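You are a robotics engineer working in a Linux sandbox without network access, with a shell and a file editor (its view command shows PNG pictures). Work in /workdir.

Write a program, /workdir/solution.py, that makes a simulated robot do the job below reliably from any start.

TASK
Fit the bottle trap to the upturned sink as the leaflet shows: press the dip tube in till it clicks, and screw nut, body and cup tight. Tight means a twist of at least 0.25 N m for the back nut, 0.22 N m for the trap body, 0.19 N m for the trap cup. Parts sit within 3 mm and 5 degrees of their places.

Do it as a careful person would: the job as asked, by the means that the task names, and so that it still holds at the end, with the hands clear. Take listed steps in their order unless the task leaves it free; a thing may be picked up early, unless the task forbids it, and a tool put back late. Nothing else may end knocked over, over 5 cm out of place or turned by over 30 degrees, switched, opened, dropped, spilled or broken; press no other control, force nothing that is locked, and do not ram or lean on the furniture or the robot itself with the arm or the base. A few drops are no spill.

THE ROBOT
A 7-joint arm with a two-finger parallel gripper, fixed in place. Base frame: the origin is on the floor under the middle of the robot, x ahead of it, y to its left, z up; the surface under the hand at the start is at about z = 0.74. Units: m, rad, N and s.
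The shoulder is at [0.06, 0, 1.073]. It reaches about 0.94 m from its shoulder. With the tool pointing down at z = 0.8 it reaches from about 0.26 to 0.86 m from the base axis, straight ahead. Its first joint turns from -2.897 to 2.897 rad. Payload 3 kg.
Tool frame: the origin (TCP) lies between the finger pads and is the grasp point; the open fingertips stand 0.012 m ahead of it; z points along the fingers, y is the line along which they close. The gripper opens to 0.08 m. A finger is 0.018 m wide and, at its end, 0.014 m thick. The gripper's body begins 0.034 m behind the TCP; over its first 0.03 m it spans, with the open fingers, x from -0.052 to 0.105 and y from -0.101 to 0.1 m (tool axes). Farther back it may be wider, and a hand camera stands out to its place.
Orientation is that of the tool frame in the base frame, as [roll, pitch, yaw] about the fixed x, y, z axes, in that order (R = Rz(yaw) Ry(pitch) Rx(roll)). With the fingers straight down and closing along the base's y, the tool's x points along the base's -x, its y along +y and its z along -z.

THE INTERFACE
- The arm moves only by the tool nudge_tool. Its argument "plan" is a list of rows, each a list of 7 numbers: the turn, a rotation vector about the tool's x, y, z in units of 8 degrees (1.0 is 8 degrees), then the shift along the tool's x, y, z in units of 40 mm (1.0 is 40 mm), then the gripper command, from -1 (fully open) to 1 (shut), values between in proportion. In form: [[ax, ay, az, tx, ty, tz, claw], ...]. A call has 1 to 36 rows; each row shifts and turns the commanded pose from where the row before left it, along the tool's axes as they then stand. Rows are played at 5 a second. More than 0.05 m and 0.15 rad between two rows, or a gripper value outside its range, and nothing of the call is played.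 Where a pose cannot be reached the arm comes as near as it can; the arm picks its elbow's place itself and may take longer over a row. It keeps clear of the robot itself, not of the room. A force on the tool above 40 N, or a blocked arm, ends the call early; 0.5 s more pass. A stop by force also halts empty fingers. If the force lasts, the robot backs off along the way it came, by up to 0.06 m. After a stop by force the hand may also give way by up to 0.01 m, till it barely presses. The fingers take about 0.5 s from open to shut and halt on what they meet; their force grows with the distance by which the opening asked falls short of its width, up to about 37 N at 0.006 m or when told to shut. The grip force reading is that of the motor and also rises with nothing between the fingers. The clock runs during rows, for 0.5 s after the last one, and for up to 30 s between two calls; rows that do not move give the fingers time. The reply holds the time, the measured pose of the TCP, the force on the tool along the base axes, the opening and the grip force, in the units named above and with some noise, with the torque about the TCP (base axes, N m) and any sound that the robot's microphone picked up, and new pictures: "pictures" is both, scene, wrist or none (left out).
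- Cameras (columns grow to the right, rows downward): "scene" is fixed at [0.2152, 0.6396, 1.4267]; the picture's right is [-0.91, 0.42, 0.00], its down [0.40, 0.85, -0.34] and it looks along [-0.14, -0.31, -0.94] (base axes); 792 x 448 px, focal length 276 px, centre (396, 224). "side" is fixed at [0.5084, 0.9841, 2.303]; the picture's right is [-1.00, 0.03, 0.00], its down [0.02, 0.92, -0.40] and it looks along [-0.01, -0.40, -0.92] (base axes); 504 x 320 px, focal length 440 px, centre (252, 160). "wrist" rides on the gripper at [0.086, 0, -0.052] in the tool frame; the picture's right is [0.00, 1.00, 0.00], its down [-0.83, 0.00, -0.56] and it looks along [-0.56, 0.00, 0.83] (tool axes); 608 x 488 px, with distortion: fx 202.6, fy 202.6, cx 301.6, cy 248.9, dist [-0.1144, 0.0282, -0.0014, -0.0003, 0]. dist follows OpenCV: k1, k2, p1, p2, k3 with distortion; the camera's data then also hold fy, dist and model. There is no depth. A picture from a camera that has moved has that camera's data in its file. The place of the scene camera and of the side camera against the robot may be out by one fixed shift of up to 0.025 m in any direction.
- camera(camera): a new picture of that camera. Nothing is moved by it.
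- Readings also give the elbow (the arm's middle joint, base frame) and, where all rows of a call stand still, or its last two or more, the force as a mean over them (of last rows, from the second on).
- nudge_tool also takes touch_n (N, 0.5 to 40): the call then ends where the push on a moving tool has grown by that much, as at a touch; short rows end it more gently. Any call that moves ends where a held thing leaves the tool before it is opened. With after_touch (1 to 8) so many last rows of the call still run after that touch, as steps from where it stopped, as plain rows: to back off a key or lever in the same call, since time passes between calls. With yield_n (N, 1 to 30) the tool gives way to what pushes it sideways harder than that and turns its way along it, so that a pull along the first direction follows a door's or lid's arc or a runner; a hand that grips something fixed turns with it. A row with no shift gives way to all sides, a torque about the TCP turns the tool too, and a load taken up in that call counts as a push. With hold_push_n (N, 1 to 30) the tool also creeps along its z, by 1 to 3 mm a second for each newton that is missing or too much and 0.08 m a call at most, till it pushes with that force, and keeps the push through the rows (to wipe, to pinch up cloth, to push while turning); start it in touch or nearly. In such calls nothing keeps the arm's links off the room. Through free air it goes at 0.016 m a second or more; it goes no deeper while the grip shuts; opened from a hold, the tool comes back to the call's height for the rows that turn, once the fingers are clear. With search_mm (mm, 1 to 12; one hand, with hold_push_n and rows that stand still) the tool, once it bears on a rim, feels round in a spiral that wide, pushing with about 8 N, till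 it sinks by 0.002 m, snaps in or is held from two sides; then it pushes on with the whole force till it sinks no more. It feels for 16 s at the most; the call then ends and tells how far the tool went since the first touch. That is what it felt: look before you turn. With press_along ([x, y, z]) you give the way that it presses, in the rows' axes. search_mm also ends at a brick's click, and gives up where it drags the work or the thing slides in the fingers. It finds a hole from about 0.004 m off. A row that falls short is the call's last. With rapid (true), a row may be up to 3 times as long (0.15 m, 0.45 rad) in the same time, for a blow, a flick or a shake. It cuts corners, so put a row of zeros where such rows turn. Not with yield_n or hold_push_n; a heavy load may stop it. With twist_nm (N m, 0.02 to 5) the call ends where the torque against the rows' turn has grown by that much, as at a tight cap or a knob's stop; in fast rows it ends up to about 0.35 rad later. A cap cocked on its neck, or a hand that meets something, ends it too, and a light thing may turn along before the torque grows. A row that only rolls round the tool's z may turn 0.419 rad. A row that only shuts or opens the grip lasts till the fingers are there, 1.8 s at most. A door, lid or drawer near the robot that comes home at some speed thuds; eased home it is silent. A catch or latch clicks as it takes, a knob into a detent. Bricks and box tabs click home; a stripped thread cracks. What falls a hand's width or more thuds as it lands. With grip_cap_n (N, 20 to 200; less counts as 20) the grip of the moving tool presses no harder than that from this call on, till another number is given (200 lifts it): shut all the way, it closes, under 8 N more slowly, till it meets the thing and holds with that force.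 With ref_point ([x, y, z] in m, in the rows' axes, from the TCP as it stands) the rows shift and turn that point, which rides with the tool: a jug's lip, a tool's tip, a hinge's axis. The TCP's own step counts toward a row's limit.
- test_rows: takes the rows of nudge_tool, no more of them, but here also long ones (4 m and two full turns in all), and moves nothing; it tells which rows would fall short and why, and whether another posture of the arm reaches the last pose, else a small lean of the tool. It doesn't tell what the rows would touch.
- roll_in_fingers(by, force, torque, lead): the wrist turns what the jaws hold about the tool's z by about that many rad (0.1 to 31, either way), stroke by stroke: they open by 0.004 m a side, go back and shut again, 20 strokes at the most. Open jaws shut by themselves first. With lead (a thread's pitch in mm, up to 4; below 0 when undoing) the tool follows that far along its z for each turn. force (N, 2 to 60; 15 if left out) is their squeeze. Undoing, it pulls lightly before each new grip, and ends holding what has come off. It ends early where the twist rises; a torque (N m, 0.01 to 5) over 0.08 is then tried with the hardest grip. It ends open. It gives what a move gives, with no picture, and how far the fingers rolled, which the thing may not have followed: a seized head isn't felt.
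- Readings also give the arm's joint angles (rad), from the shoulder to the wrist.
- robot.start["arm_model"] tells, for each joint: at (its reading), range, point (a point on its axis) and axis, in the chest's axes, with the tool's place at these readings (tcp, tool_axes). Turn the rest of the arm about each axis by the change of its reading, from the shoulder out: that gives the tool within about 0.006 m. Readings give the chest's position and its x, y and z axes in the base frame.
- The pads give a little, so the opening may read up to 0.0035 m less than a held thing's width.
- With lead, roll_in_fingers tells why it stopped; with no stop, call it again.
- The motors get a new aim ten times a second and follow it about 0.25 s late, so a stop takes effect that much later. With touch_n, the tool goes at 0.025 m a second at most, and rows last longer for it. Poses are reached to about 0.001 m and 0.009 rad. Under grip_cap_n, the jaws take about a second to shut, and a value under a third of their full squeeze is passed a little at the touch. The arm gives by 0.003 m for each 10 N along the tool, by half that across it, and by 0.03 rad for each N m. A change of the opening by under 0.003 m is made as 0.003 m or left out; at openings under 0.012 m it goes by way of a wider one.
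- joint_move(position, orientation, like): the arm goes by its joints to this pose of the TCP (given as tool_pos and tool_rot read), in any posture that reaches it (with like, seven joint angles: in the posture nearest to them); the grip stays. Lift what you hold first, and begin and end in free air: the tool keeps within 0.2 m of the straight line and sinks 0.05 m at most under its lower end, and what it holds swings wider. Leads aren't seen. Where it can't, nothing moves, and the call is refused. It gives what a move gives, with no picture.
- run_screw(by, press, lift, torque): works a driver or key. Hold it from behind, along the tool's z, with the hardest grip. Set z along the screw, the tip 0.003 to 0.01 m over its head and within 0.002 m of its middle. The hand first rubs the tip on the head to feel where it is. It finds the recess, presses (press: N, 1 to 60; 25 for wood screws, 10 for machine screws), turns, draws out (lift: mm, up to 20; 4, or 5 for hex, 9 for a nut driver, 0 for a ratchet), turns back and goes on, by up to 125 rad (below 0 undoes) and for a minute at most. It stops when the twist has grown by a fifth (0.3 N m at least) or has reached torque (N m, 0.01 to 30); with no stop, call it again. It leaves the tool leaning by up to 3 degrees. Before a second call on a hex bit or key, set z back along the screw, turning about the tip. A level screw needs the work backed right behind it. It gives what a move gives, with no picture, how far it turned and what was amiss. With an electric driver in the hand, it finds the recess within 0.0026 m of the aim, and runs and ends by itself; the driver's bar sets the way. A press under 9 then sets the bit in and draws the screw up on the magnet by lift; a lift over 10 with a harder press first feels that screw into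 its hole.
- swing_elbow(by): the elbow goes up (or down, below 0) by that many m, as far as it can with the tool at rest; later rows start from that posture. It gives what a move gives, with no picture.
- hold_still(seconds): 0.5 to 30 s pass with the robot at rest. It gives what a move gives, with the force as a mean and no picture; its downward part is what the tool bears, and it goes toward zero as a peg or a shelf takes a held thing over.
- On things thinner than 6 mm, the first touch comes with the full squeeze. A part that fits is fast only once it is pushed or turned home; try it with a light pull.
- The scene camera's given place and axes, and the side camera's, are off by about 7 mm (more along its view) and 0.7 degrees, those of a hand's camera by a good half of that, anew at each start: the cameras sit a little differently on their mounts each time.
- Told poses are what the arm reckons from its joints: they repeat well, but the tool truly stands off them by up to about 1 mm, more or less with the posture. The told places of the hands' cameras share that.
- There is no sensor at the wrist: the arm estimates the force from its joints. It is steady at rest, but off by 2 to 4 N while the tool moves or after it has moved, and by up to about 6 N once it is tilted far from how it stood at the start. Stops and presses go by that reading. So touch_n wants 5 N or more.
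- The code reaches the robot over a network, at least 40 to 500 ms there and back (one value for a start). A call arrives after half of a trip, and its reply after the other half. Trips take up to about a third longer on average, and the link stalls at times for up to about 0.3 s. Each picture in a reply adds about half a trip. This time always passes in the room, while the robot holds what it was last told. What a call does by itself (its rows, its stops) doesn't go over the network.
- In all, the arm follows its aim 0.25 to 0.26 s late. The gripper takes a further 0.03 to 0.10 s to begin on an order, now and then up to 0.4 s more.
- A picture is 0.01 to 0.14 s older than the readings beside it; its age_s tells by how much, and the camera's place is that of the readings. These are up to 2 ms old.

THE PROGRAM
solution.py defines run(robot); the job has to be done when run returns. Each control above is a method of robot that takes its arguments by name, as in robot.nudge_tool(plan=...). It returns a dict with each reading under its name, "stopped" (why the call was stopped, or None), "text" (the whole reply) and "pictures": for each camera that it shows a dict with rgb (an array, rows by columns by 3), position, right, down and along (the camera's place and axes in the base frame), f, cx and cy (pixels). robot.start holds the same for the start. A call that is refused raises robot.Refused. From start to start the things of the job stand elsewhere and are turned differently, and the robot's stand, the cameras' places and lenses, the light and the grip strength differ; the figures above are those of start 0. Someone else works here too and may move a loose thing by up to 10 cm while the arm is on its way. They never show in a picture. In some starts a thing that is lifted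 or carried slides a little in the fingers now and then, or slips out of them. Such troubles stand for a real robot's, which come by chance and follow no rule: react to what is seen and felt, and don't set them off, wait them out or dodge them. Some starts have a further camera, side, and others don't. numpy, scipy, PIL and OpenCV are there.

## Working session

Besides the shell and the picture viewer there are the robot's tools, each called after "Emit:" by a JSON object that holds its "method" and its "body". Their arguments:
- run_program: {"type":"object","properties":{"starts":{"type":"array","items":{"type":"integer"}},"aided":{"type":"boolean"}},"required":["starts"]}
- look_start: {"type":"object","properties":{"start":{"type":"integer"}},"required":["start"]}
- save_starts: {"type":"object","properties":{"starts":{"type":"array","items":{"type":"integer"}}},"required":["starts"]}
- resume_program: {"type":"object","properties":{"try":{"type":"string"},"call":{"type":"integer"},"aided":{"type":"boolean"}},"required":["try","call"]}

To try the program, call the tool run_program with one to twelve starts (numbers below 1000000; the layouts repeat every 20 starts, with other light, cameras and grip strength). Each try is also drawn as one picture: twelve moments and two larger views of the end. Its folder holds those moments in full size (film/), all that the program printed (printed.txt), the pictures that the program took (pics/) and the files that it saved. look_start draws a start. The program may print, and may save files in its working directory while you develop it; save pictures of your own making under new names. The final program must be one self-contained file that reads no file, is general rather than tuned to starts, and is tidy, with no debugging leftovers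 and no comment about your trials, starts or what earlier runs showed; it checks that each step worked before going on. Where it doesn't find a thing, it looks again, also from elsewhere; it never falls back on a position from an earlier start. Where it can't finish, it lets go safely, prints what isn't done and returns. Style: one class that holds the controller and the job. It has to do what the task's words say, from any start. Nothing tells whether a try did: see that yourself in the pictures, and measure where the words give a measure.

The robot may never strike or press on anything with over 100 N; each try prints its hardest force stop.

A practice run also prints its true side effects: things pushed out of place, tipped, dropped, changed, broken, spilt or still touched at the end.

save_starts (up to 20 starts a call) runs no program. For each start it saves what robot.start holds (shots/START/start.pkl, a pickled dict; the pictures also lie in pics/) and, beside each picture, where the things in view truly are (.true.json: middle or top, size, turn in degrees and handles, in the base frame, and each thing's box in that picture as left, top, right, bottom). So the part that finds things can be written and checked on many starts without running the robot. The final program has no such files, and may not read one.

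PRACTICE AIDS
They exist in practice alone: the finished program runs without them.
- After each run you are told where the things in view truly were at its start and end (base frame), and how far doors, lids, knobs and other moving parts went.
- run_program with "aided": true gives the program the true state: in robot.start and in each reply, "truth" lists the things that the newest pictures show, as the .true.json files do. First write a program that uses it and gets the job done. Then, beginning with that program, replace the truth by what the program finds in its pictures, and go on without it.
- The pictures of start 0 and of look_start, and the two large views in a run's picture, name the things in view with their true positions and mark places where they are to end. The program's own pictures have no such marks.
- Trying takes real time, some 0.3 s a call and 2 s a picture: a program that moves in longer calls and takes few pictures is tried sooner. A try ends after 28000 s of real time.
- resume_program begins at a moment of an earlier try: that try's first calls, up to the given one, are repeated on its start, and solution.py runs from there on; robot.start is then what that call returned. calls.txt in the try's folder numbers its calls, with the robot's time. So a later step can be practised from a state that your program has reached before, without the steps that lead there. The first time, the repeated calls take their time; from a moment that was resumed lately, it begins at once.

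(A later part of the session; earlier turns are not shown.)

```bash
cd /workdir; cat src/80_job.py src/90_run.py
```

```text
    # ------------------------------------------------------------------ the job

    def axis(self, height=0.0):
        """The point of the stack's axis at a height (mm) over the table."""
        return self.things['sink'][:3, 3] * [1, 1, 0] + (TABLE + height * MM) * Z

    def near_axis(self, name):
        return name in self.things and np.linalg.norm((self.centre(name) - self.axis())[:2]) < 0.04

    def track_stack(self, views):
        """Follows the sink, by the body on it where it is out of view; returns whether it was about where expected."""
        found = self.held != 'tube' and self.track_sink(views)
        if not found and 'body' in self.done:
            old, hiders = self.things['body'], self.others('body', 'leaflet', *BOARDS)
            T = self.fit('body', old, views, SWIVELLING, hiders, (3, 2, 1.5, 1, 1))
            found = self.score('body', T, views, hiders, 0.1) > SURE['body']
            if found and np.linalg.norm((T - old)[:3, 3]) > 3 * MM:
                self.shift_sink(shifted(self.things['sink'], (T - old)[:3, 3]))
        if not found:
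            self.locate_sink()
        return found

    def seen_on_stack(self, name):
        """Looks for a part on the stack and records its pose; returns whether it is there."""
        rim, _, home = HEIGHTS[name]
        target = home + min(2 * self.shapes[name].centre[2] / MM, 70)
        views = self.look_at(self.axis(target), 0.17, lean=0.2)
        if not self.track_stack(views):
            views = self.look_at(self.axis(target), 0.17, lean=0.2)
        yaws = {'nut': np.arange(4) * 15, 'body': np.arange(24) * 15}.get(name, [0])
        leans = {'seal': (12, 30, 48), 'washer': (12, 30, 48), 'nut': (15,), 'gasket': (12, 25)}.get(name, ())
        leans = [(X, 0)] + [(heading(k * np.pi / 6), lean * DEG) for lean in leans for k in range(12)]
        guesses = [pose(self.axis(height) + 21 * MM * (1 - np.cos(lean)) * np.cross(hinge, Z),
                        turn(hinge * lean) @ turn(Z * yaw * DEG))
                   for yaw in yaws for hinge, lean in leans for height in np.arange(home, min(rim, home + 50) + 6, 8)
                   if lean < 20 * DEG or height > rim - 16]
        shifts = np.concatenate([level_grid(4 * MM, 2 * MM) + lift * MM * Z for lift in np.arange(-4, 4, 1.5)])
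        hiders = self.others(name, 'leaflet', *BOARDS)
        poses = [self.fit(name, T, views, [3 * MM] * 3 + [0.1] * 3, hiders, (2, 1.5, 1, 1))
                 for T in self.sweep(name, views, guesses, shifts, hiders)[:5]]
        poses += [self.fit(name, pose(T[:3, 3], axes(Z, T[:3, 0])), views, (MM, MM, 2 * MM, 0.001, 0.001, 0.05), hiders,
                           (1.5, 1, 1)) for T in poses[:2]]
        merit, T = max(((self.merit(name, T, views, 0.15) + 0.03 * (tilt_of(T) < DEG), T) for T in poses),
                       key=lambda item: item[0])
        if merit > SURE[name]:
            self.things[name] = T
        return merit > SURE[name]

    def inspect(self, name):
        """Whether a part is seen at home; one that is not even on its way there counts as loose again."""
        seen = self.seen_on_stack(name)
        T, tilt = self.things[name], tilt_of(self.things[name])
        rim, _, home = HEIGHTS[name]
        aside = np.linalg.norm((T[:3, 3] - self.axis())[:2])
        if name in ('seal', 'washer'):
            started = aside < 11 * MM and tilt < 60 * DEG
        else:
            started = aside < 2.5 * MM and tilt < 8 * DEG and (name == 'gasket' or T[2, 3] < self.axis(rim - 2)[2])
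        if name in self.stacked:
            self.stacked.remove(name)
        if seen and started:
            self.stacked.append(name)
        return seen and started and tilt < 11 * DEG and T[2, 3] < self.axis(home + 3.5)[2]

    def fitting_turn(self, name):
        """The turn about the axis at which the held part is best set on the stack."""
        options, unload = [], np.linalg.inv(self.load)
        for yaw in np.arange(18) * 20 * DEG:
            T = pose(self.axis(max(HEIGHTS[name][1], 112)), turn(Z * yaw)) @ unload
            room = self.room(T, self.span + 11 * MM)
            posture = self.posture(T) if room > -4 * MM else None
            if posture is not None:
                wanted = -2.4 if name in THREADED else 0
                options.append((self.strain(posture) + 0.2 * abs(posture[6] - wanted) - 50 * min(room, 0.01), yaw))
        if not options:
            raise RuntimeError(f'the {name} cannot be brought to the sink as it is held')
        return turn(Z * min(options)[1])

    def hover(self, name):
        """Brings the held part just over the stack, true to its axis; returns its turn about that axis."""
        height, R = HEIGHTS[name][0], None
        for attempt in range(6):
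            if R is None:
                R = self.fitting_turn(name)
                self.travel(pose(self.axis(height + 30), R) @ np.linalg.inv(self.load))
            else:
                self.move(pose(self.axis(height + 9), R) @ np.linalg.inv(self.load), 8 * MM)
            view = self.picture()
            self.check_load(view)
            if not self.track_stack([view]):
                R = None
            elif np.linalg.norm(self.things[name][:3, 3] - self.axis(height + 9)) < 2 * MM + 0.5 * MM * attempt:
                return R
        raise RuntimeError(f'the {name} does not come to rest over the sink')

    def lower(self, height):
        """Lets the held part down till it touches or its bottom is at a height (mm); returns the height reached."""
        def level():
            return ((self.tool @ self.load)[2, 3] - TABLE) / MM

        self.rise((height - level()) * MM, MM, touch_n=6)
        return level()

    def set_on(self, name):
        """Sets the held part on the stack, feeling round for the way where it lands on a rim."""
        rim, entered, _ = HEIGHTS[name]
        R, unload, height = self.hover(name), np.linalg.inv(self.load), rim
        for aside in PROBES:
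            self.move(pose(self.axis(height + (6 if name == 'seal' else 3)) + aside, R) @ unload, 3 * MM)
            height = self.lower(entered - 0.5 * (name in LAID_ON) - 3 * (name in THREADED))
            if name in LAID_ON or height < min(entered + 10, (rim + entered) / 2) or name == 'washer' and height < rim - 8:
                break
            self.rise(3.5 * MM)
        else:
            self.rise((rim + 15 - height) * MM, 5 * MM)
            raise RuntimeError(f'the {name} does not find its way')
        self.stacked.append(name)
        if name in THREADED and self.tool[2, 2] < -np.cos(2 * DEG):
            self.held = None
            return
        self.rise(0.7 * MM)
        self.release()
        self.withdraw()

    def stand_over(self, height, opening, facing):
        """Brings the tool upright over the stack, its fingertips at a height (mm), true to the axis."""
        self.grip(opening)
        for _ in range(3):
            self.travel(pose(self.axis(height + 12), self.downward(facing)))
            if self.track_stack([self.picture()]):
                break
        self.move(pose(self.axis(height + 12), self.downward(facing)))

    def comb(self, name):
        """Strokes a ring that hangs on the tail down with the fingertips, first nudging its high side off the rim."""
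        rim, outward, high = HEIGHTS[name][0], bearing(self.axis()), -heading(bearing(self.things[name][:3, 2]))
        facing = outward + (bearing(high) - outward) % np.pi - np.pi / 2
        if tilt_of(self.things[name]) > 20 * DEG:
            self.stand_over(rim + 24, 0, facing)
            for height, way, pace in ((rim + 36, -12, 10), (rim + 14, -12, 2), (rim + 14, 7, 1.5), (rim + 30, 7, 8)):
                self.move(pose(self.axis(height) + way * MM * high, self.downward(facing)), pace * MM, touch_n=7)
        self.stand_over(rim + 18, 47 * MM, facing)
        self.rise(self.axis(HEIGHTS[name][2] + 20)[2] - self.tool[2, 3], 1.5 * MM, touch_n=7)
        self.rise(self.axis(160)[2] - self.tool[2, 3], 8 * MM)
        return True

    def press(self, name):
        """Presses the gasket or the tube with the fingertips; returns whether it has gone home."""
        length = 2 * self.shapes[name].centre[2]
        top = (place(self.things[name], length * Z)[2] - TABLE) / MM
        self.stand_over(top + 10, 24 * MM if name == 'gasket' else 12 * MM, bearing(self.axis()))
        self.rise(-20 * MM, MM, touch_n=6)
        self.sounds = ''
        for force in (12, 18, 23, 27, 30, 30):
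            self.push(force)
            down = self.tool[2, 3] - 12 * MM - length < self.axis(HEIGHTS[name][2] + 1.5)[2]
            home = self.clicked() if name == 'tube' else down and force > 20
            if home:
                break
        self.push(*np.arange(force - 8, 4, -8).tolist(), 2)
        self.rise(0.03, 8 * MM)
        return home or name == 'tube' and self.resists_pull()

    def clicked(self):
        return 'snap' in self.sounds or 'click' in self.sounds

    def resists_pull(self):
        """Tries the tube with a light pull."""
        self.grip(44 * MM)
        self.move(pose(self.axis(HEIGHTS['tube'][2] + 94), self.aim[:3, :3]), 5 * MM)
        self.grip(0)
        fast = self.rise(8 * MM, 0.5 * MM, touch_n=6)
        self.grip(44 * MM)
        self.rise(0.03, 8 * MM)
        return fast

    def regrip(self, name):
        """Takes a threaded part anew from above, with the wrist wound back."""
        width, _, (low,) = GRIPS[name]
        if self.load is None:
            top = (self.things[name][2, 3] - TABLE + 2 * self.shapes[name].centre[2]) / MM
            self.stand_over(max(top, 134) + 10, (width + 18) * MM, bearing(self.axis()) + 2.6)
        else:
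            self.things[name] = self.tool @ self.load
            self.grip((width + 18) * MM)
        T, angle = self.things[name], -2.6 - self.joints[6]
        if name == 'nut':
            angle += (bearing(T[:3, :3].T @ self.tool[:3, 1]) - angle + np.pi / 6) % (np.pi / 3) - np.pi / 6
        self.roll(angle, 0.4)
        bottom = max((T[2, 3] - TABLE) / MM, HEIGHTS[name][2])
        goal = pose(self.axis(bottom + low + 12), axes(-Z, self.aim[:3, 0]))
        if self.move(goal, 3 * MM, **{'touch_n': 8} if self.load is None else {}):
            raise RuntimeError(f'the fingers met the {name}')
        self.grip(0)
        if abs(self.reading['opening'] / MM - width) > 2.5:
            raise RuntimeError(f'the fingers do not sit well on the {name}')
        self.load = np.linalg.inv(self.tool) @ T

    def tighten(self, name):
        """Turns on in small steps, pressing the sink down; returns whether the twist is well over what is asked."""
        twists, tight = [0.2], False
        while not tight and len(twists) < 40 and (len(twists) < 8 or np.mean(twists[-6:]) > 0.13):
            if self.joints[6] > 1.9:
                self.push(2)
                self.regrip(name)
            self.play([(Z * (0.015 if twists[-1] > 0.25 else 0.03), np.zeros(3))] + [STILL] * 3, hold_push_n=16)
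            twists.append(self.reading['ft_torque'][2])
            tight = twists[-1] > 0.7 or min(twists[-2:]) > 0.52 or len(twists) > 12 and min(twists[-12:]) > 0.36
        self.push(2)
        return tight

    def screw(self, name):
        """Screws a part down stroke by stroke; returns whether it came tight."""
        tight, heights = False, []
        while not tight and len(heights) < 14:
            if heights or self.load is None or self.joints[6] > 0:
                self.regrip(name)
            if not heights:
                self.push(4, 8)
            stopped = self.roll(min(STROKE, 1.75 - self.joints[6]), 0.128, 2, hold_push_n=14, twist_nm=0.38)
            if not stopped:
                self.push(2)
            heights.append(((self.tool @ self.load)[2, 3] - TABLE) / MM)
            stuck = len(heights) > 3 and heights[-4] - heights[-1] < 1.2
            if heights[-1] < HEIGHTS[name][2] + 2.5 and (stopped or stuck):
                tight = self.tighten(name)
            elif stuck:
                break
            elif stopped:
                self.roll(-0.8, 0.128)
        self.things[name], self.load = self.tool @ self.load, None
        self.grip((GRIPS[name][0] + 18) * MM)
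        self.rise(0.04, 8 * MM)
        return tight

    def install(self, name):
        """Fits one part, and tries again from a fresh look where something goes wrong."""
        drive = self.screw if name in THREADED else self.comb if name in ('seal', 'washer') else self.press
        for attempt in range(9):
            try:
                if name in self.stacked or self.near_axis(name):
                    self.inspect(name)
                if name not in self.stacked:
                    self.fetch(name)
                    self.set_on(name)
                    if name in ('seal', 'washer', 'gasket') and self.inspect(name) and name != 'gasket':
                        return
                if name in self.stacked:
                    firm = drive(name)
                    if self.inspect(name):
                        if firm:
                            return
                        if name == 'tube':
                            self.stacked.remove(name)
                            self.chamfers = [-np.inf, 0]
            except (RuntimeError, ValueError, self.robot.Refused) as trouble:
                print(f'{name}: {trouble}')
                self.let_go()
        raise RuntimeError(f'the {name} could not be fitted')

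    def let_go(self):
        """Puts down what the hand holds, opens it and lifts it clear."""
        if self.held and self.reading['opening'] > self.opening + 2 * MM:
            try:
                self.put_down()
            except (RuntimeError, self.robot.Refused) as trouble:
                print(f'{self.held}: {trouble}')
        if self.held:
            T = self.tool @ self.load
            self.things[self.held] = self.resting(self.held, T[:3, :3], place(T, self.shapes[self.held].centre))
            self.chamfers = [None, None]
        self.held = self.load = None
        try:
            self.grip(self.reading['opening'] + 14 * MM)
            self.rise(0.04, 8 * MM)
        except (RuntimeError, self.robot.Refused) as trouble:
            print(trouble)

    def run(self):
        try:
            self.survey()
            for name in PARTS:
                self.install(name)
                self.done.append(name)
                print(f'{name}: fitted')
            self.rise(0.06)
        except Exception as trouble:
            print(f'Stopped: {trouble}. Not done: {", ".join(name for name in PARTS if name not in self.done)}.')
            self.let_go()


def run(robot):
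    TrapFitter(robot).run()
```

```bash
cd /workdir; cat src/50_arm.py src/60_looking.py
```

```text
    # ------------------------------------------------------------------ arm and hand

    def chain(self, postures):
        """The tool's places and axes, and the joints' points and axes, for rows of joint angles."""
        R, t = np.tile(np.eye(3), (len(postures), 1, 1)), np.zeros((len(postures), 3))
        points, ways = [], []
        for point, axis, change in zip(self.joint_points, self.joint_axes, (postures - self.joint_zero).T):
            points.append(R @ point + t)
            ways.append(R @ axis)
            R = R @ turn(change[:, None] * axis)
            t = points[-1] - R @ point
        return R @ self.tool_zero[:3, 3] + t, R @ self.tool_zero[:3, :3], np.stack(points, 1), np.stack(ways, 1)

    def solve(self, T, postures):
        """Draws rows of joint angles toward a tool pose; returns those that get there."""
        for count in range(44):
            p, R, points, ways = self.chain(postures)
            error = np.hstack([T[:3, 3] - p, 0.3 * turn_of(T[:3, :3] @ R.transpose(0, 2, 1))])
            if np.abs(error).max() < 1e-4:
                break
            J = np.concatenate([np.cross(ways, p[:, None] - points), 0.3 * ways], 2)
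            relax = postures * [0, 0, -0.3, 0, -0.1, 0, 0] * (count < 14)
            rest = error - (relax[:, None] @ J)[:, 0]
            step = relax + (J @ np.linalg.solve(J.transpose(0, 2, 1) @ J + 4e-4 * np.eye(6), rest[..., None]))[..., 0]
            step /= np.maximum(np.abs(step).max(1, keepdims=True) / 0.4, 1)
            postures = np.clip(postures + step, np.maximum(self.joint_low + 0.1, [-9, -9, -9, 0.62, -9, -9, -9]),
                               self.joint_high - 0.1)
        return postures[np.linalg.norm(error, axis=1) < 0.5 * MM]

    def strain(self, postures):
        """Small for postures that are far from the joints' ends and have the elbow up."""
        share = (2 * postures - self.joint_low - self.joint_high) / (self.joint_high - self.joint_low)
        return (share ** 6).sum(-1) + 0.3 * postures[..., 2] ** 2 + 0.05 * postures[..., 4] ** 2

    def within_reach(self, T):
        return np.linalg.norm(place(T, -0.21 * Z) - self.joint_points[1]) < 0.81

    def posture(self, T):
        """The easiest joint angles for a tool pose that keep the arm off things, or None."""
        if not self.within_reach(T):
            return None
        facing = bearing(T[:3, 3] - self.joint_points[0])
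        postures = self.solve(T, np.array([(facing, 0.5, 0, 1.9, fifth, 0.7, seventh)
                                           for fifth in (-1.2, 0, 1.2) for seventh in (-2.8, -0.8, 1.2)]))
        postures = [q for q in postures[np.argsort(self.strain(postures))] if self.arm_room(q[None]) > 0]
        return postures[0] if postures else None

    def arm_room(self, postures):
        """The least gap between the wrist or forearm and the things."""
        _, R, points, ways = self.chain(postures)
        balls = [(points[:, 6] + R @ (x, 0, z), radius) for x, z, radius in WRIST_BALLS]
        balls += [(points[:, 5] + ways[:, 5] * aside - ways[:, 4] * back, radius)
                  for aside, back, radius in FOREARM_BALLS]
        centres, radii = zip(*balls)
        return (self.gap(np.array(centres), self.others(self.held), 0.1).T - radii).min()

    def room(self, T, opening, ignore=(), load=None):
        """The least gap (up to 40 mm) between the things and the hand at a tool pose, with a part in it if given."""
        points, need = hand_skin(opening)
        names = self.others(self.held, *ignore)
        gap = (self.gap(place(T, points), names, 0.045) - need).min()
        if load is not None:
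            gap = min(gap, self.gap(place(T @ load, self.shapes[self.held].skin[::5]), names, 0.045).min())
        return min(gap, 0.04)

    def call(self, control, aim, **arguments):
        """Works a control that is to end at a commanded pose; returns whether a stop that was asked for ended it."""
        self.reading = getattr(self.robot, control)(**arguments)
        self.sounds += str(self.reading.get('heard') or '')
        stop = self.reading['stopped'] or ''
        if 'measured one' in stop:
            aim = self.tool
        elif stop or 'hold_push_n' in arguments:
            way = unit((aim - self.aim)[:3, 3]) if stop else aim[:3, 2]
            aim = shifted(aim, way * (way @ (self.tool - aim)[:3, 3]))
        miss = np.linalg.inv(aim) @ self.tool
        astray = np.linalg.norm(miss[:3, 3]) > 4 * MM or np.linalg.norm(turn_of(miss[:3, :3])) > 0.06
        self.aim = self.tool if astray else aim
        if stop and 'asked' not in stop:
            raise RuntimeError(stop)
        return bool(stop)

    def play(self, steps, **options):
        """Plays (turn, shift) steps in the tool's axes; returns whether a stop that was asked for ended them.

        The arm takes shifts in tenths of a millimetre, so what is rounded off one row goes into the next.
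        """
        claw = float(np.clip(1 - self.opening / 0.04, -1, 1))
        for first in range(0, len(steps), 36):
            aim, exact, plan = self.aim, self.aim, []
            for spin, shift in steps[first:first + 36]:
                exact = exact @ pose(shift, turn(spin))
                shift = np.round(local(aim, exact[:3, 3]), 4)
                aim = aim @ pose(shift, turn(spin))
                plan.append([*(spin / (8 * DEG)).tolist(), *(shift / (40 * MM)).tolist(), claw])
            if self.call('nudge_tool', aim, plan=plan, **options):
                return True
        return False

    def move(self, goal, pace=20 * MM, **options):
        """Moves the tool straight to a pose, by `pace` a row."""
        spin, shift = turn_of(self.aim[:3, :3].T @ goal[:3, :3]), local(self.aim, goal[:3, 3])
        count = int(max(np.linalg.norm(shift) / pace, np.linalg.norm(spin) / 0.14)) + 1
        return self.play([(spin / count, shift / count @ turn(spin * k / count)) for k in range(count)], **options)

    def rise(self, height, pace=20 * MM, **options):
        return self.move(shifted(self.aim, Z * height), pace, **options)

    def withdraw(self, distance=APPROACH):
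        self.move(self.aim @ pose(-distance * Z), 8 * MM)

    def roll(self, angle, pace, lead_in=0, **options):
        count = int(abs(angle) / pace) + 1
        return self.play([STILL] * lead_in + [(Z * angle / count, np.zeros(3))] * count, **options)

    def push(self, *forces):
        """Presses along the tool with each force in turn; a push is also best taken off in this way."""
        for force in forces:
            self.play([STILL] * 7, hold_push_n=force)

    def grip(self, opening):
        self.opening = min(opening, 0.08)
        self.play([STILL])

    def route(self, goal, posture, height):
        """A way to a tool pose that crosses at a height: the two poses up there and the second's joint angles."""
        ends = []
        for T, q in ((self.tool, self.joints), (goal, posture)):
            lift = max(height - T[2, 3], 0)
            tops = (shifted(T, lift * share * (Z - inward * heading(bearing(T[:3, 3]))))
                    for share in (1, 0.6, 0.3, 0) for inward in (0, 0.25, 0.6))
            reached = ((top, q[None] if np.allclose(top, T) else self.solve(top, q[None])) for top in tops)
            ends.append(next((T, top, found[0]) for top, found in reached if len(found)))
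        for T, top, _ in ends:
            need = min(self.room(T, self.opening, load=self.load) - 2 * MM, 8 * MM)
            if any(self.room(shifted(T, (top - T)[:3, 3] * share), self.opening, load=self.load) < need
                   for share in np.linspace(0, 1, int((top - T)[2, 3] / 0.02) + 2)[1:]):
                return None
        (_, first, start), (_, second, end) = ends
        postures = np.linspace(start, end, int(np.abs(end - start).max() / 0.05) + 3)
        places, turns, _, _ = self.chain(postures)
        if (self.arm_room(postures) < 0.01
                or any(self.room(pose(p, R), self.opening, load=self.load) < 0.022 for p, R in zip(places, turns))):
            return None
        return first, second, postures

    def cross(self, goal):
        """Goes up, over and down to a tool pose, as low as the things allow; returns whether there was a way."""
        posture = self.posture(goal)
        if posture is None:
            raise RuntimeError('a pose is out of reach')
        for lifts_left in (2, 1, 0):
            heights = np.arange(min(self.tool[2, 3], goal[2, 3]), 1.25, 0.03)
            route = next(filter(None, (self.route(goal, posture, height) for height in heights)), None)
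            if route is None:
                return False
            first, second, postures = route
            if first[2, 3] < self.tool[2, 3] + 2 * MM:
                break
            self.move(first, 30 * MM)
            if not lifts_left or np.abs(self.joints - postures[0]).max() < 0.25:
                break
        self.swing(second, postures)
        if not np.allclose(second, goal):
            self.move(goal, 25 * MM)
        return True

    def travel(self, goal):
        """Goes through free air to a tool pose, by way of a high and easy one if need be."""
        facing = bearing(self.tool[:3, 3])
        high = pose(0.45 * heading(facing) + 1.17 * Z, self.downward(facing))
        if not (self.cross(goal) or self.cross(high) and self.cross(goal)):
            raise RuntimeError('there is no free way')

    def swing(self, goal, postures):
        """Goes by the joints along postures to a pose, in halves where the whole way is refused."""
        try:
            self.call('joint_move', goal, position=goal[:3, 3].tolist(), like=postures[-1].tolist(),
                      orientation=Rotation.from_matrix(goal[:3, :3]).as_euler('xyz').tolist())
        except self.robot.Refused:
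            if len(postures) < 5:
                self.move(goal, 30 * MM)
                return
            middle = len(postures) // 2
            p, R, _, _ = self.chain(postures[middle:middle + 1])
            self.swing(pose(p[0], R[0]), postures[:middle + 1])
            self.swing(goal, postures[middle:])

    # ------------------------------------------------------------------ looking

    def picture(self):
        self.play([STILL], pictures='wrist')
        return self.develop(self.reading['pictures']['wrist'])

    @staticmethod
    def downward(facing, lean=0.0):
        """The tool pointing down with its camera looking along a bearing, leaning that way."""
        return turn(heading(facing - np.pi / 2) * lean) @ axes(-Z, -heading(facing))

    def look_from(self, target, choices):
        """A picture from the first (side, lean, distance, angle off the camera's axis) that the arm can take."""
        for side, lean, distance, off in choices:
            R = self.downward(bearing(target) + side, lean)
            sight = R @ self.mount[:3, :3] @ [0, -np.sin(off), np.cos(off)]
            T = pose(target - sight * distance - R @ self.mount[:3, 3], R)
            if self.room(T, self.opening, load=self.load) > 0.02 and self.posture(T) is not None:
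                self.travel(T)
                return [self.picture()]
        return []

    def look_at(self, target, distance, sides=(0.7, -0.7), lean=0.1):
        """Pictures of a place from several sides."""
        views = []
        for side in sides if self.joints[6] < 0 else sides[::-1]:
            views += self.look_from(target, [(side * share, lean + more, distance + back, 0.17)
                                             for back in (0, 0.04, 0.1, 0.18) for share in (1, 0.6, 0.3)
                                             for more in (0, 0.2, 0.4)])
        return views

    def survey(self):
        """Finds the sink, calibrates the wrist camera on it, and finds the boards, the leaflet and the parts."""
        facing = bearing(self.tool[:3, 3])
        for side in (0, -0.6, -1.2, 0.6, -1.8, 1.2):
            self.travel(pose(0.45 * heading(facing + side) + 1.2 * Z, self.downward(facing + side)))
            score, T = self.spot_sink(self.picture())
            if score > 0.45:
                break
        else:
            raise RuntimeError('the sink is not to be seen')
        self.things['sink'] = T
        facing, reach = bearing(T[:3, 3]), np.linalg.norm(T[:2, 3])
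        for side, further in ((0.55, 0.08), (-0.55, 0.08), (0, -0.03)):
            self.travel(pose((reach + further) * heading(facing + side) + 1.13 * Z, self.downward(facing + side)))
            self.overview.append(self.picture())
        self.things['sink'] = self.fit('sink', T, self.overview, SLIDING, spreads=(8, 6, 4, 3, 2))
        self.spot_furniture(self.overview)

        views = self.overview[-1:]
        for choice in ((0.3, 0.4, 0.12, -0.1), (1.5, 0.1, 0.2, 0.3), (2.9, -0.2, 0.25, 0.2), (0, 0, 0.13, 0.1),
                       (-1.5, 0.1, 0.12, 0), (-1.9, -0.3, 0.14, 0.5)):
            views += self.look_from(self.things['sink'][:3, 3] + 134 * MM * Z, [choice])
        self.things['sink'] = self.fit('sink', self.things['sink'], views, SLIDING,
                                       spreads=(8, 6, 4, 3, 2, 1.5, 1, 1), calibrate=True)

        for board, names in (('peg board', ('body', 'cup', 'tube')), ('ring board', RINGS[::-1])):
            views = self.look_at(self.things[board][:3, 3] + 0.03 * heading(facing), 0.3, lean=0)
            self.things[board] = self.fit(board, self.things[board], views, SWIVELLING, spreads=(6, 4, 3, 2, 1, 1))
            for name in names:
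                merit, T = self.seek(name, views, self.things[board][:3, 3], 0.24)
                if merit > SURE[name]:
                    self.things[name] = T

    def centre(self, name):
        return place(self.things[name], self.shapes[name].centre)

    def note_pose(self, name, T):
        """Records a loose part's pose, at rest on its support; of the tube's two ends, the same stays its bottom."""
        shape, way = self.shapes[name], T[:3, 2]
        level = unit(way * Z if abs(way[2]) > 0.5 else way * (X + Y))
        if level @ way > np.cos(2.5 * DEG) and (name != 'body' or way[2] > 0.5):
            R = axes(level, T[:3, 0])
            T = pose(place(T, shape.centre) - R @ shape.centre, R)
        sunk = -self.gap(place(T, shape.skin), set(BOARDS) & set(self.things), 3 * MM).min()
        T = shifted(T, Z * np.clip(sunk, -MM, MM) * (sunk > -2 * MM))
        if name == 'tube' and name in self.things:
            old = self.things[name]
            if old[:3, 2] @ T[:3, 2] < 0:
                T = T @ TUBE_FLIP
            if np.linalg.norm(T[:3, 3] - old[:3, 3]) > 0.04:
                self.chamfers = [None, None]
        self.things[name] = T

    def confirm_loose(self, name, spot):
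        """Looks closely for a part near a spot and at its neighbours; returns whether it is there."""
        views = self.look_at(spot, 0.2)
        merit, T = self.match(name, views, spot, 24 * MM)
        if merit < SURE[name]:
            return False
        if np.linalg.norm(place(T, self.shapes[name].centre) - spot) > 0.03:
            views += self.look_at(place(T, self.shapes[name].centre), 0.2, (0.2,))
        self.note_pose(name, self.fit(name, T, views, [3 * MM] * 3 + [0.1] * 3, self.others(name, *BOARDS),
                                      (1.5, 1, 1)))
        for other in set(PARTS) & set(self.others(name, *self.stacked)):
            if np.linalg.norm(self.centre(other) - spot) < 0.15:
                self.recheck(other, views)
        return True

    def recheck(self, name, views):
        """Follows a neighbour that may have been shifted."""
        T = self.fit(name, self.things[name], views, [3 * MM] * 3 + [0.1] * 3, self.others(name, *BOARDS), (2, 1.5, 1))
        merit = self.merit(name, T, views)
        if merit < SURE[name]:
            old, spot = self.things[name], self.centre(name)
            del self.things[name]
            merit, T = self.seek(name, views, spot, 0.14)
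            self.things[name] = old
        if merit > SURE[name]:
            self.note_pose(name, T)

    def locate(self, name):
        """Finds a loose part: where it last was, then around there, then all over the table."""
        if name in self.things and self.confirm_loose(name, self.centre(name)):
            return
        sink = self.things['sink'][:3, 3]
        regions = [self.things[board][:3, 3] for board in BOARDS][::1 if name in RINGS else -1]
        regions.append(sink)
        if name in self.things:
            regions.insert(0, self.centre(name))
            del self.things[name]
        if name == 'tube':
            self.chamfers = [None, None]
        for distance, sides in ((0.3, (0.7, -0.7)), (0.42, (1.5, 0, -1.5))):
            for region in regions:
                views = self.look_at(region * [1, 1, 0] + BOARD * Z, distance, sides, lean=0)
                for merit, T in self.candidates(name, views, region, 0.8 * distance)[:3]:
                    if merit > 0.7 * SURE[name] and self.confirm_loose(name, place(T, self.shapes[name].centre)):
                        return
        raise RuntimeError(f'the {name} is not to be found')

    def shift_sink(self, T):
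        change = T[:3, 3] - self.things['sink'][:3, 3]
        for name in ['sink'] + self.stacked:
            self.things[name] = shifted(self.things[name], change)

    def track_sink(self, views):
        """Follows the sink and what is on it; returns whether it is about where it was."""
        old, hiders = self.things['sink'], self.others('sink', 'leaflet', *BOARDS)
        T = self.fit('sink', old, views, SLIDING, hiders, (4, 3, 2, 1, 1))
        if self.score('sink', T, views, hiders, 0.2) < SURE['sink']:
            return False
        self.shift_sink(T)
        return True

    def locate_sink(self):
        """Finds the sink again from high up, after it has been moved."""
        for sides in ((0.6, -0.6), (1.4, 0, -1.4)):
            views = self.look_at(self.things['sink'][:3, 3] + 0.1 * Z, 0.38, sides, lean=0)
            self.shift_sink(self.sweep('sink', views, [self.things['sink']], level_grid(0.14, 4 * MM))[0])
            if self.track_sink(views):
                if 'body' in self.done:
                    spun = [self.things['body'] @ pose(R=turn(Z * yaw * DEG)) for yaw in range(0, 360, 8)]
                    self.things['body'] = self.sweep('body', views, spun, np.zeros((1, 3)))[0]
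                return
        raise RuntimeError('the sink is not to be seen')

    def apparent_shift(self, shape, T, other):
        """How far apart two poses of a shape in the tool frame look to the camera, its own spin aside."""
        skin = self.shapes[shape].skin[::7]
        points = place(T, skin)
        change = place(pose(other[:3, 3], axes(other[:3, 2], T[:3, 0])), skin) - points
        return np.linalg.norm(np.cross(change, unit(points - self.mount[:3, 3])), axis=1).max()

    def check_load(self, view, strict=True):
        """Measures how the held part sits between the fingers; if strict, it must be seen there as well as felt."""
        name = shape = self.held
        if view.opening < self.opening + 2 * MM:
            raise RuntimeError(f'the {name} has left the hand')
        if name == 'gasket':
            shape = 'held gasket'
            self.shapes[shape] = squashed(self.shapes[name], max(view.opening / self.span, 0.2))
        views = [SimpleNamespace(**{**vars(view), 'tool': np.eye(4)})]
        steady = self.fit(shape, self.load, views, (1 * MM, 0.1 * MM, 0.1 * MM, 0.003, 0.001, 0.02))
        shifts, slid = level_grid(14 * MM, MM)[:, [0, 2, 1]], []
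        for angles, leeway, doubt in (([0], 0.001, 0.04), (np.arange(-60, 61, 4), 0.1, 0.08)):
            guesses = self.sweep(shape, views, [pose(R=turn(Y * angle * DEG)) @ self.load for angle in angles], shifts)
            slid += [(doubt, self.fit(shape, T, views, (5 * MM, 0.2 * MM, 5 * MM, leeway / 5, leeway, 0.05)))
                     for T in [self.load] + guesses[:3]]
        pad = level_grid(12 * MM, 2 * MM)[:, [0, 2, 1]] * [0.75, 1, 1] + view.opening / 2 * Y
        choices = [(self.score(shape, steady, views, showing=0.4), steady)]
        for doubt, T in slid:
            score = self.score(shape, T, views, showing=0.4)
            if self.apparent_shift(shape, steady, T) < 1.6 * MM + 0.03 * self.shapes[shape].centre[2]:
                choices.append((score, steady))
            elif score - doubt > 0.45 and self.shapes[shape].distance(local(T, pad)).min() < 2.5 * MM:
                choices.append((score - doubt, T))
        score, self.load = max(choices, key=lambda item: item[0])
        self.things[name] = view.tool @ self.load
        if strict and score * min(self.colour_share(name, self.load, views) / 0.3, 1) < 0.7 * SURE[name]:
            raise RuntimeError(f'the {name} is not seen in the hand')
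```

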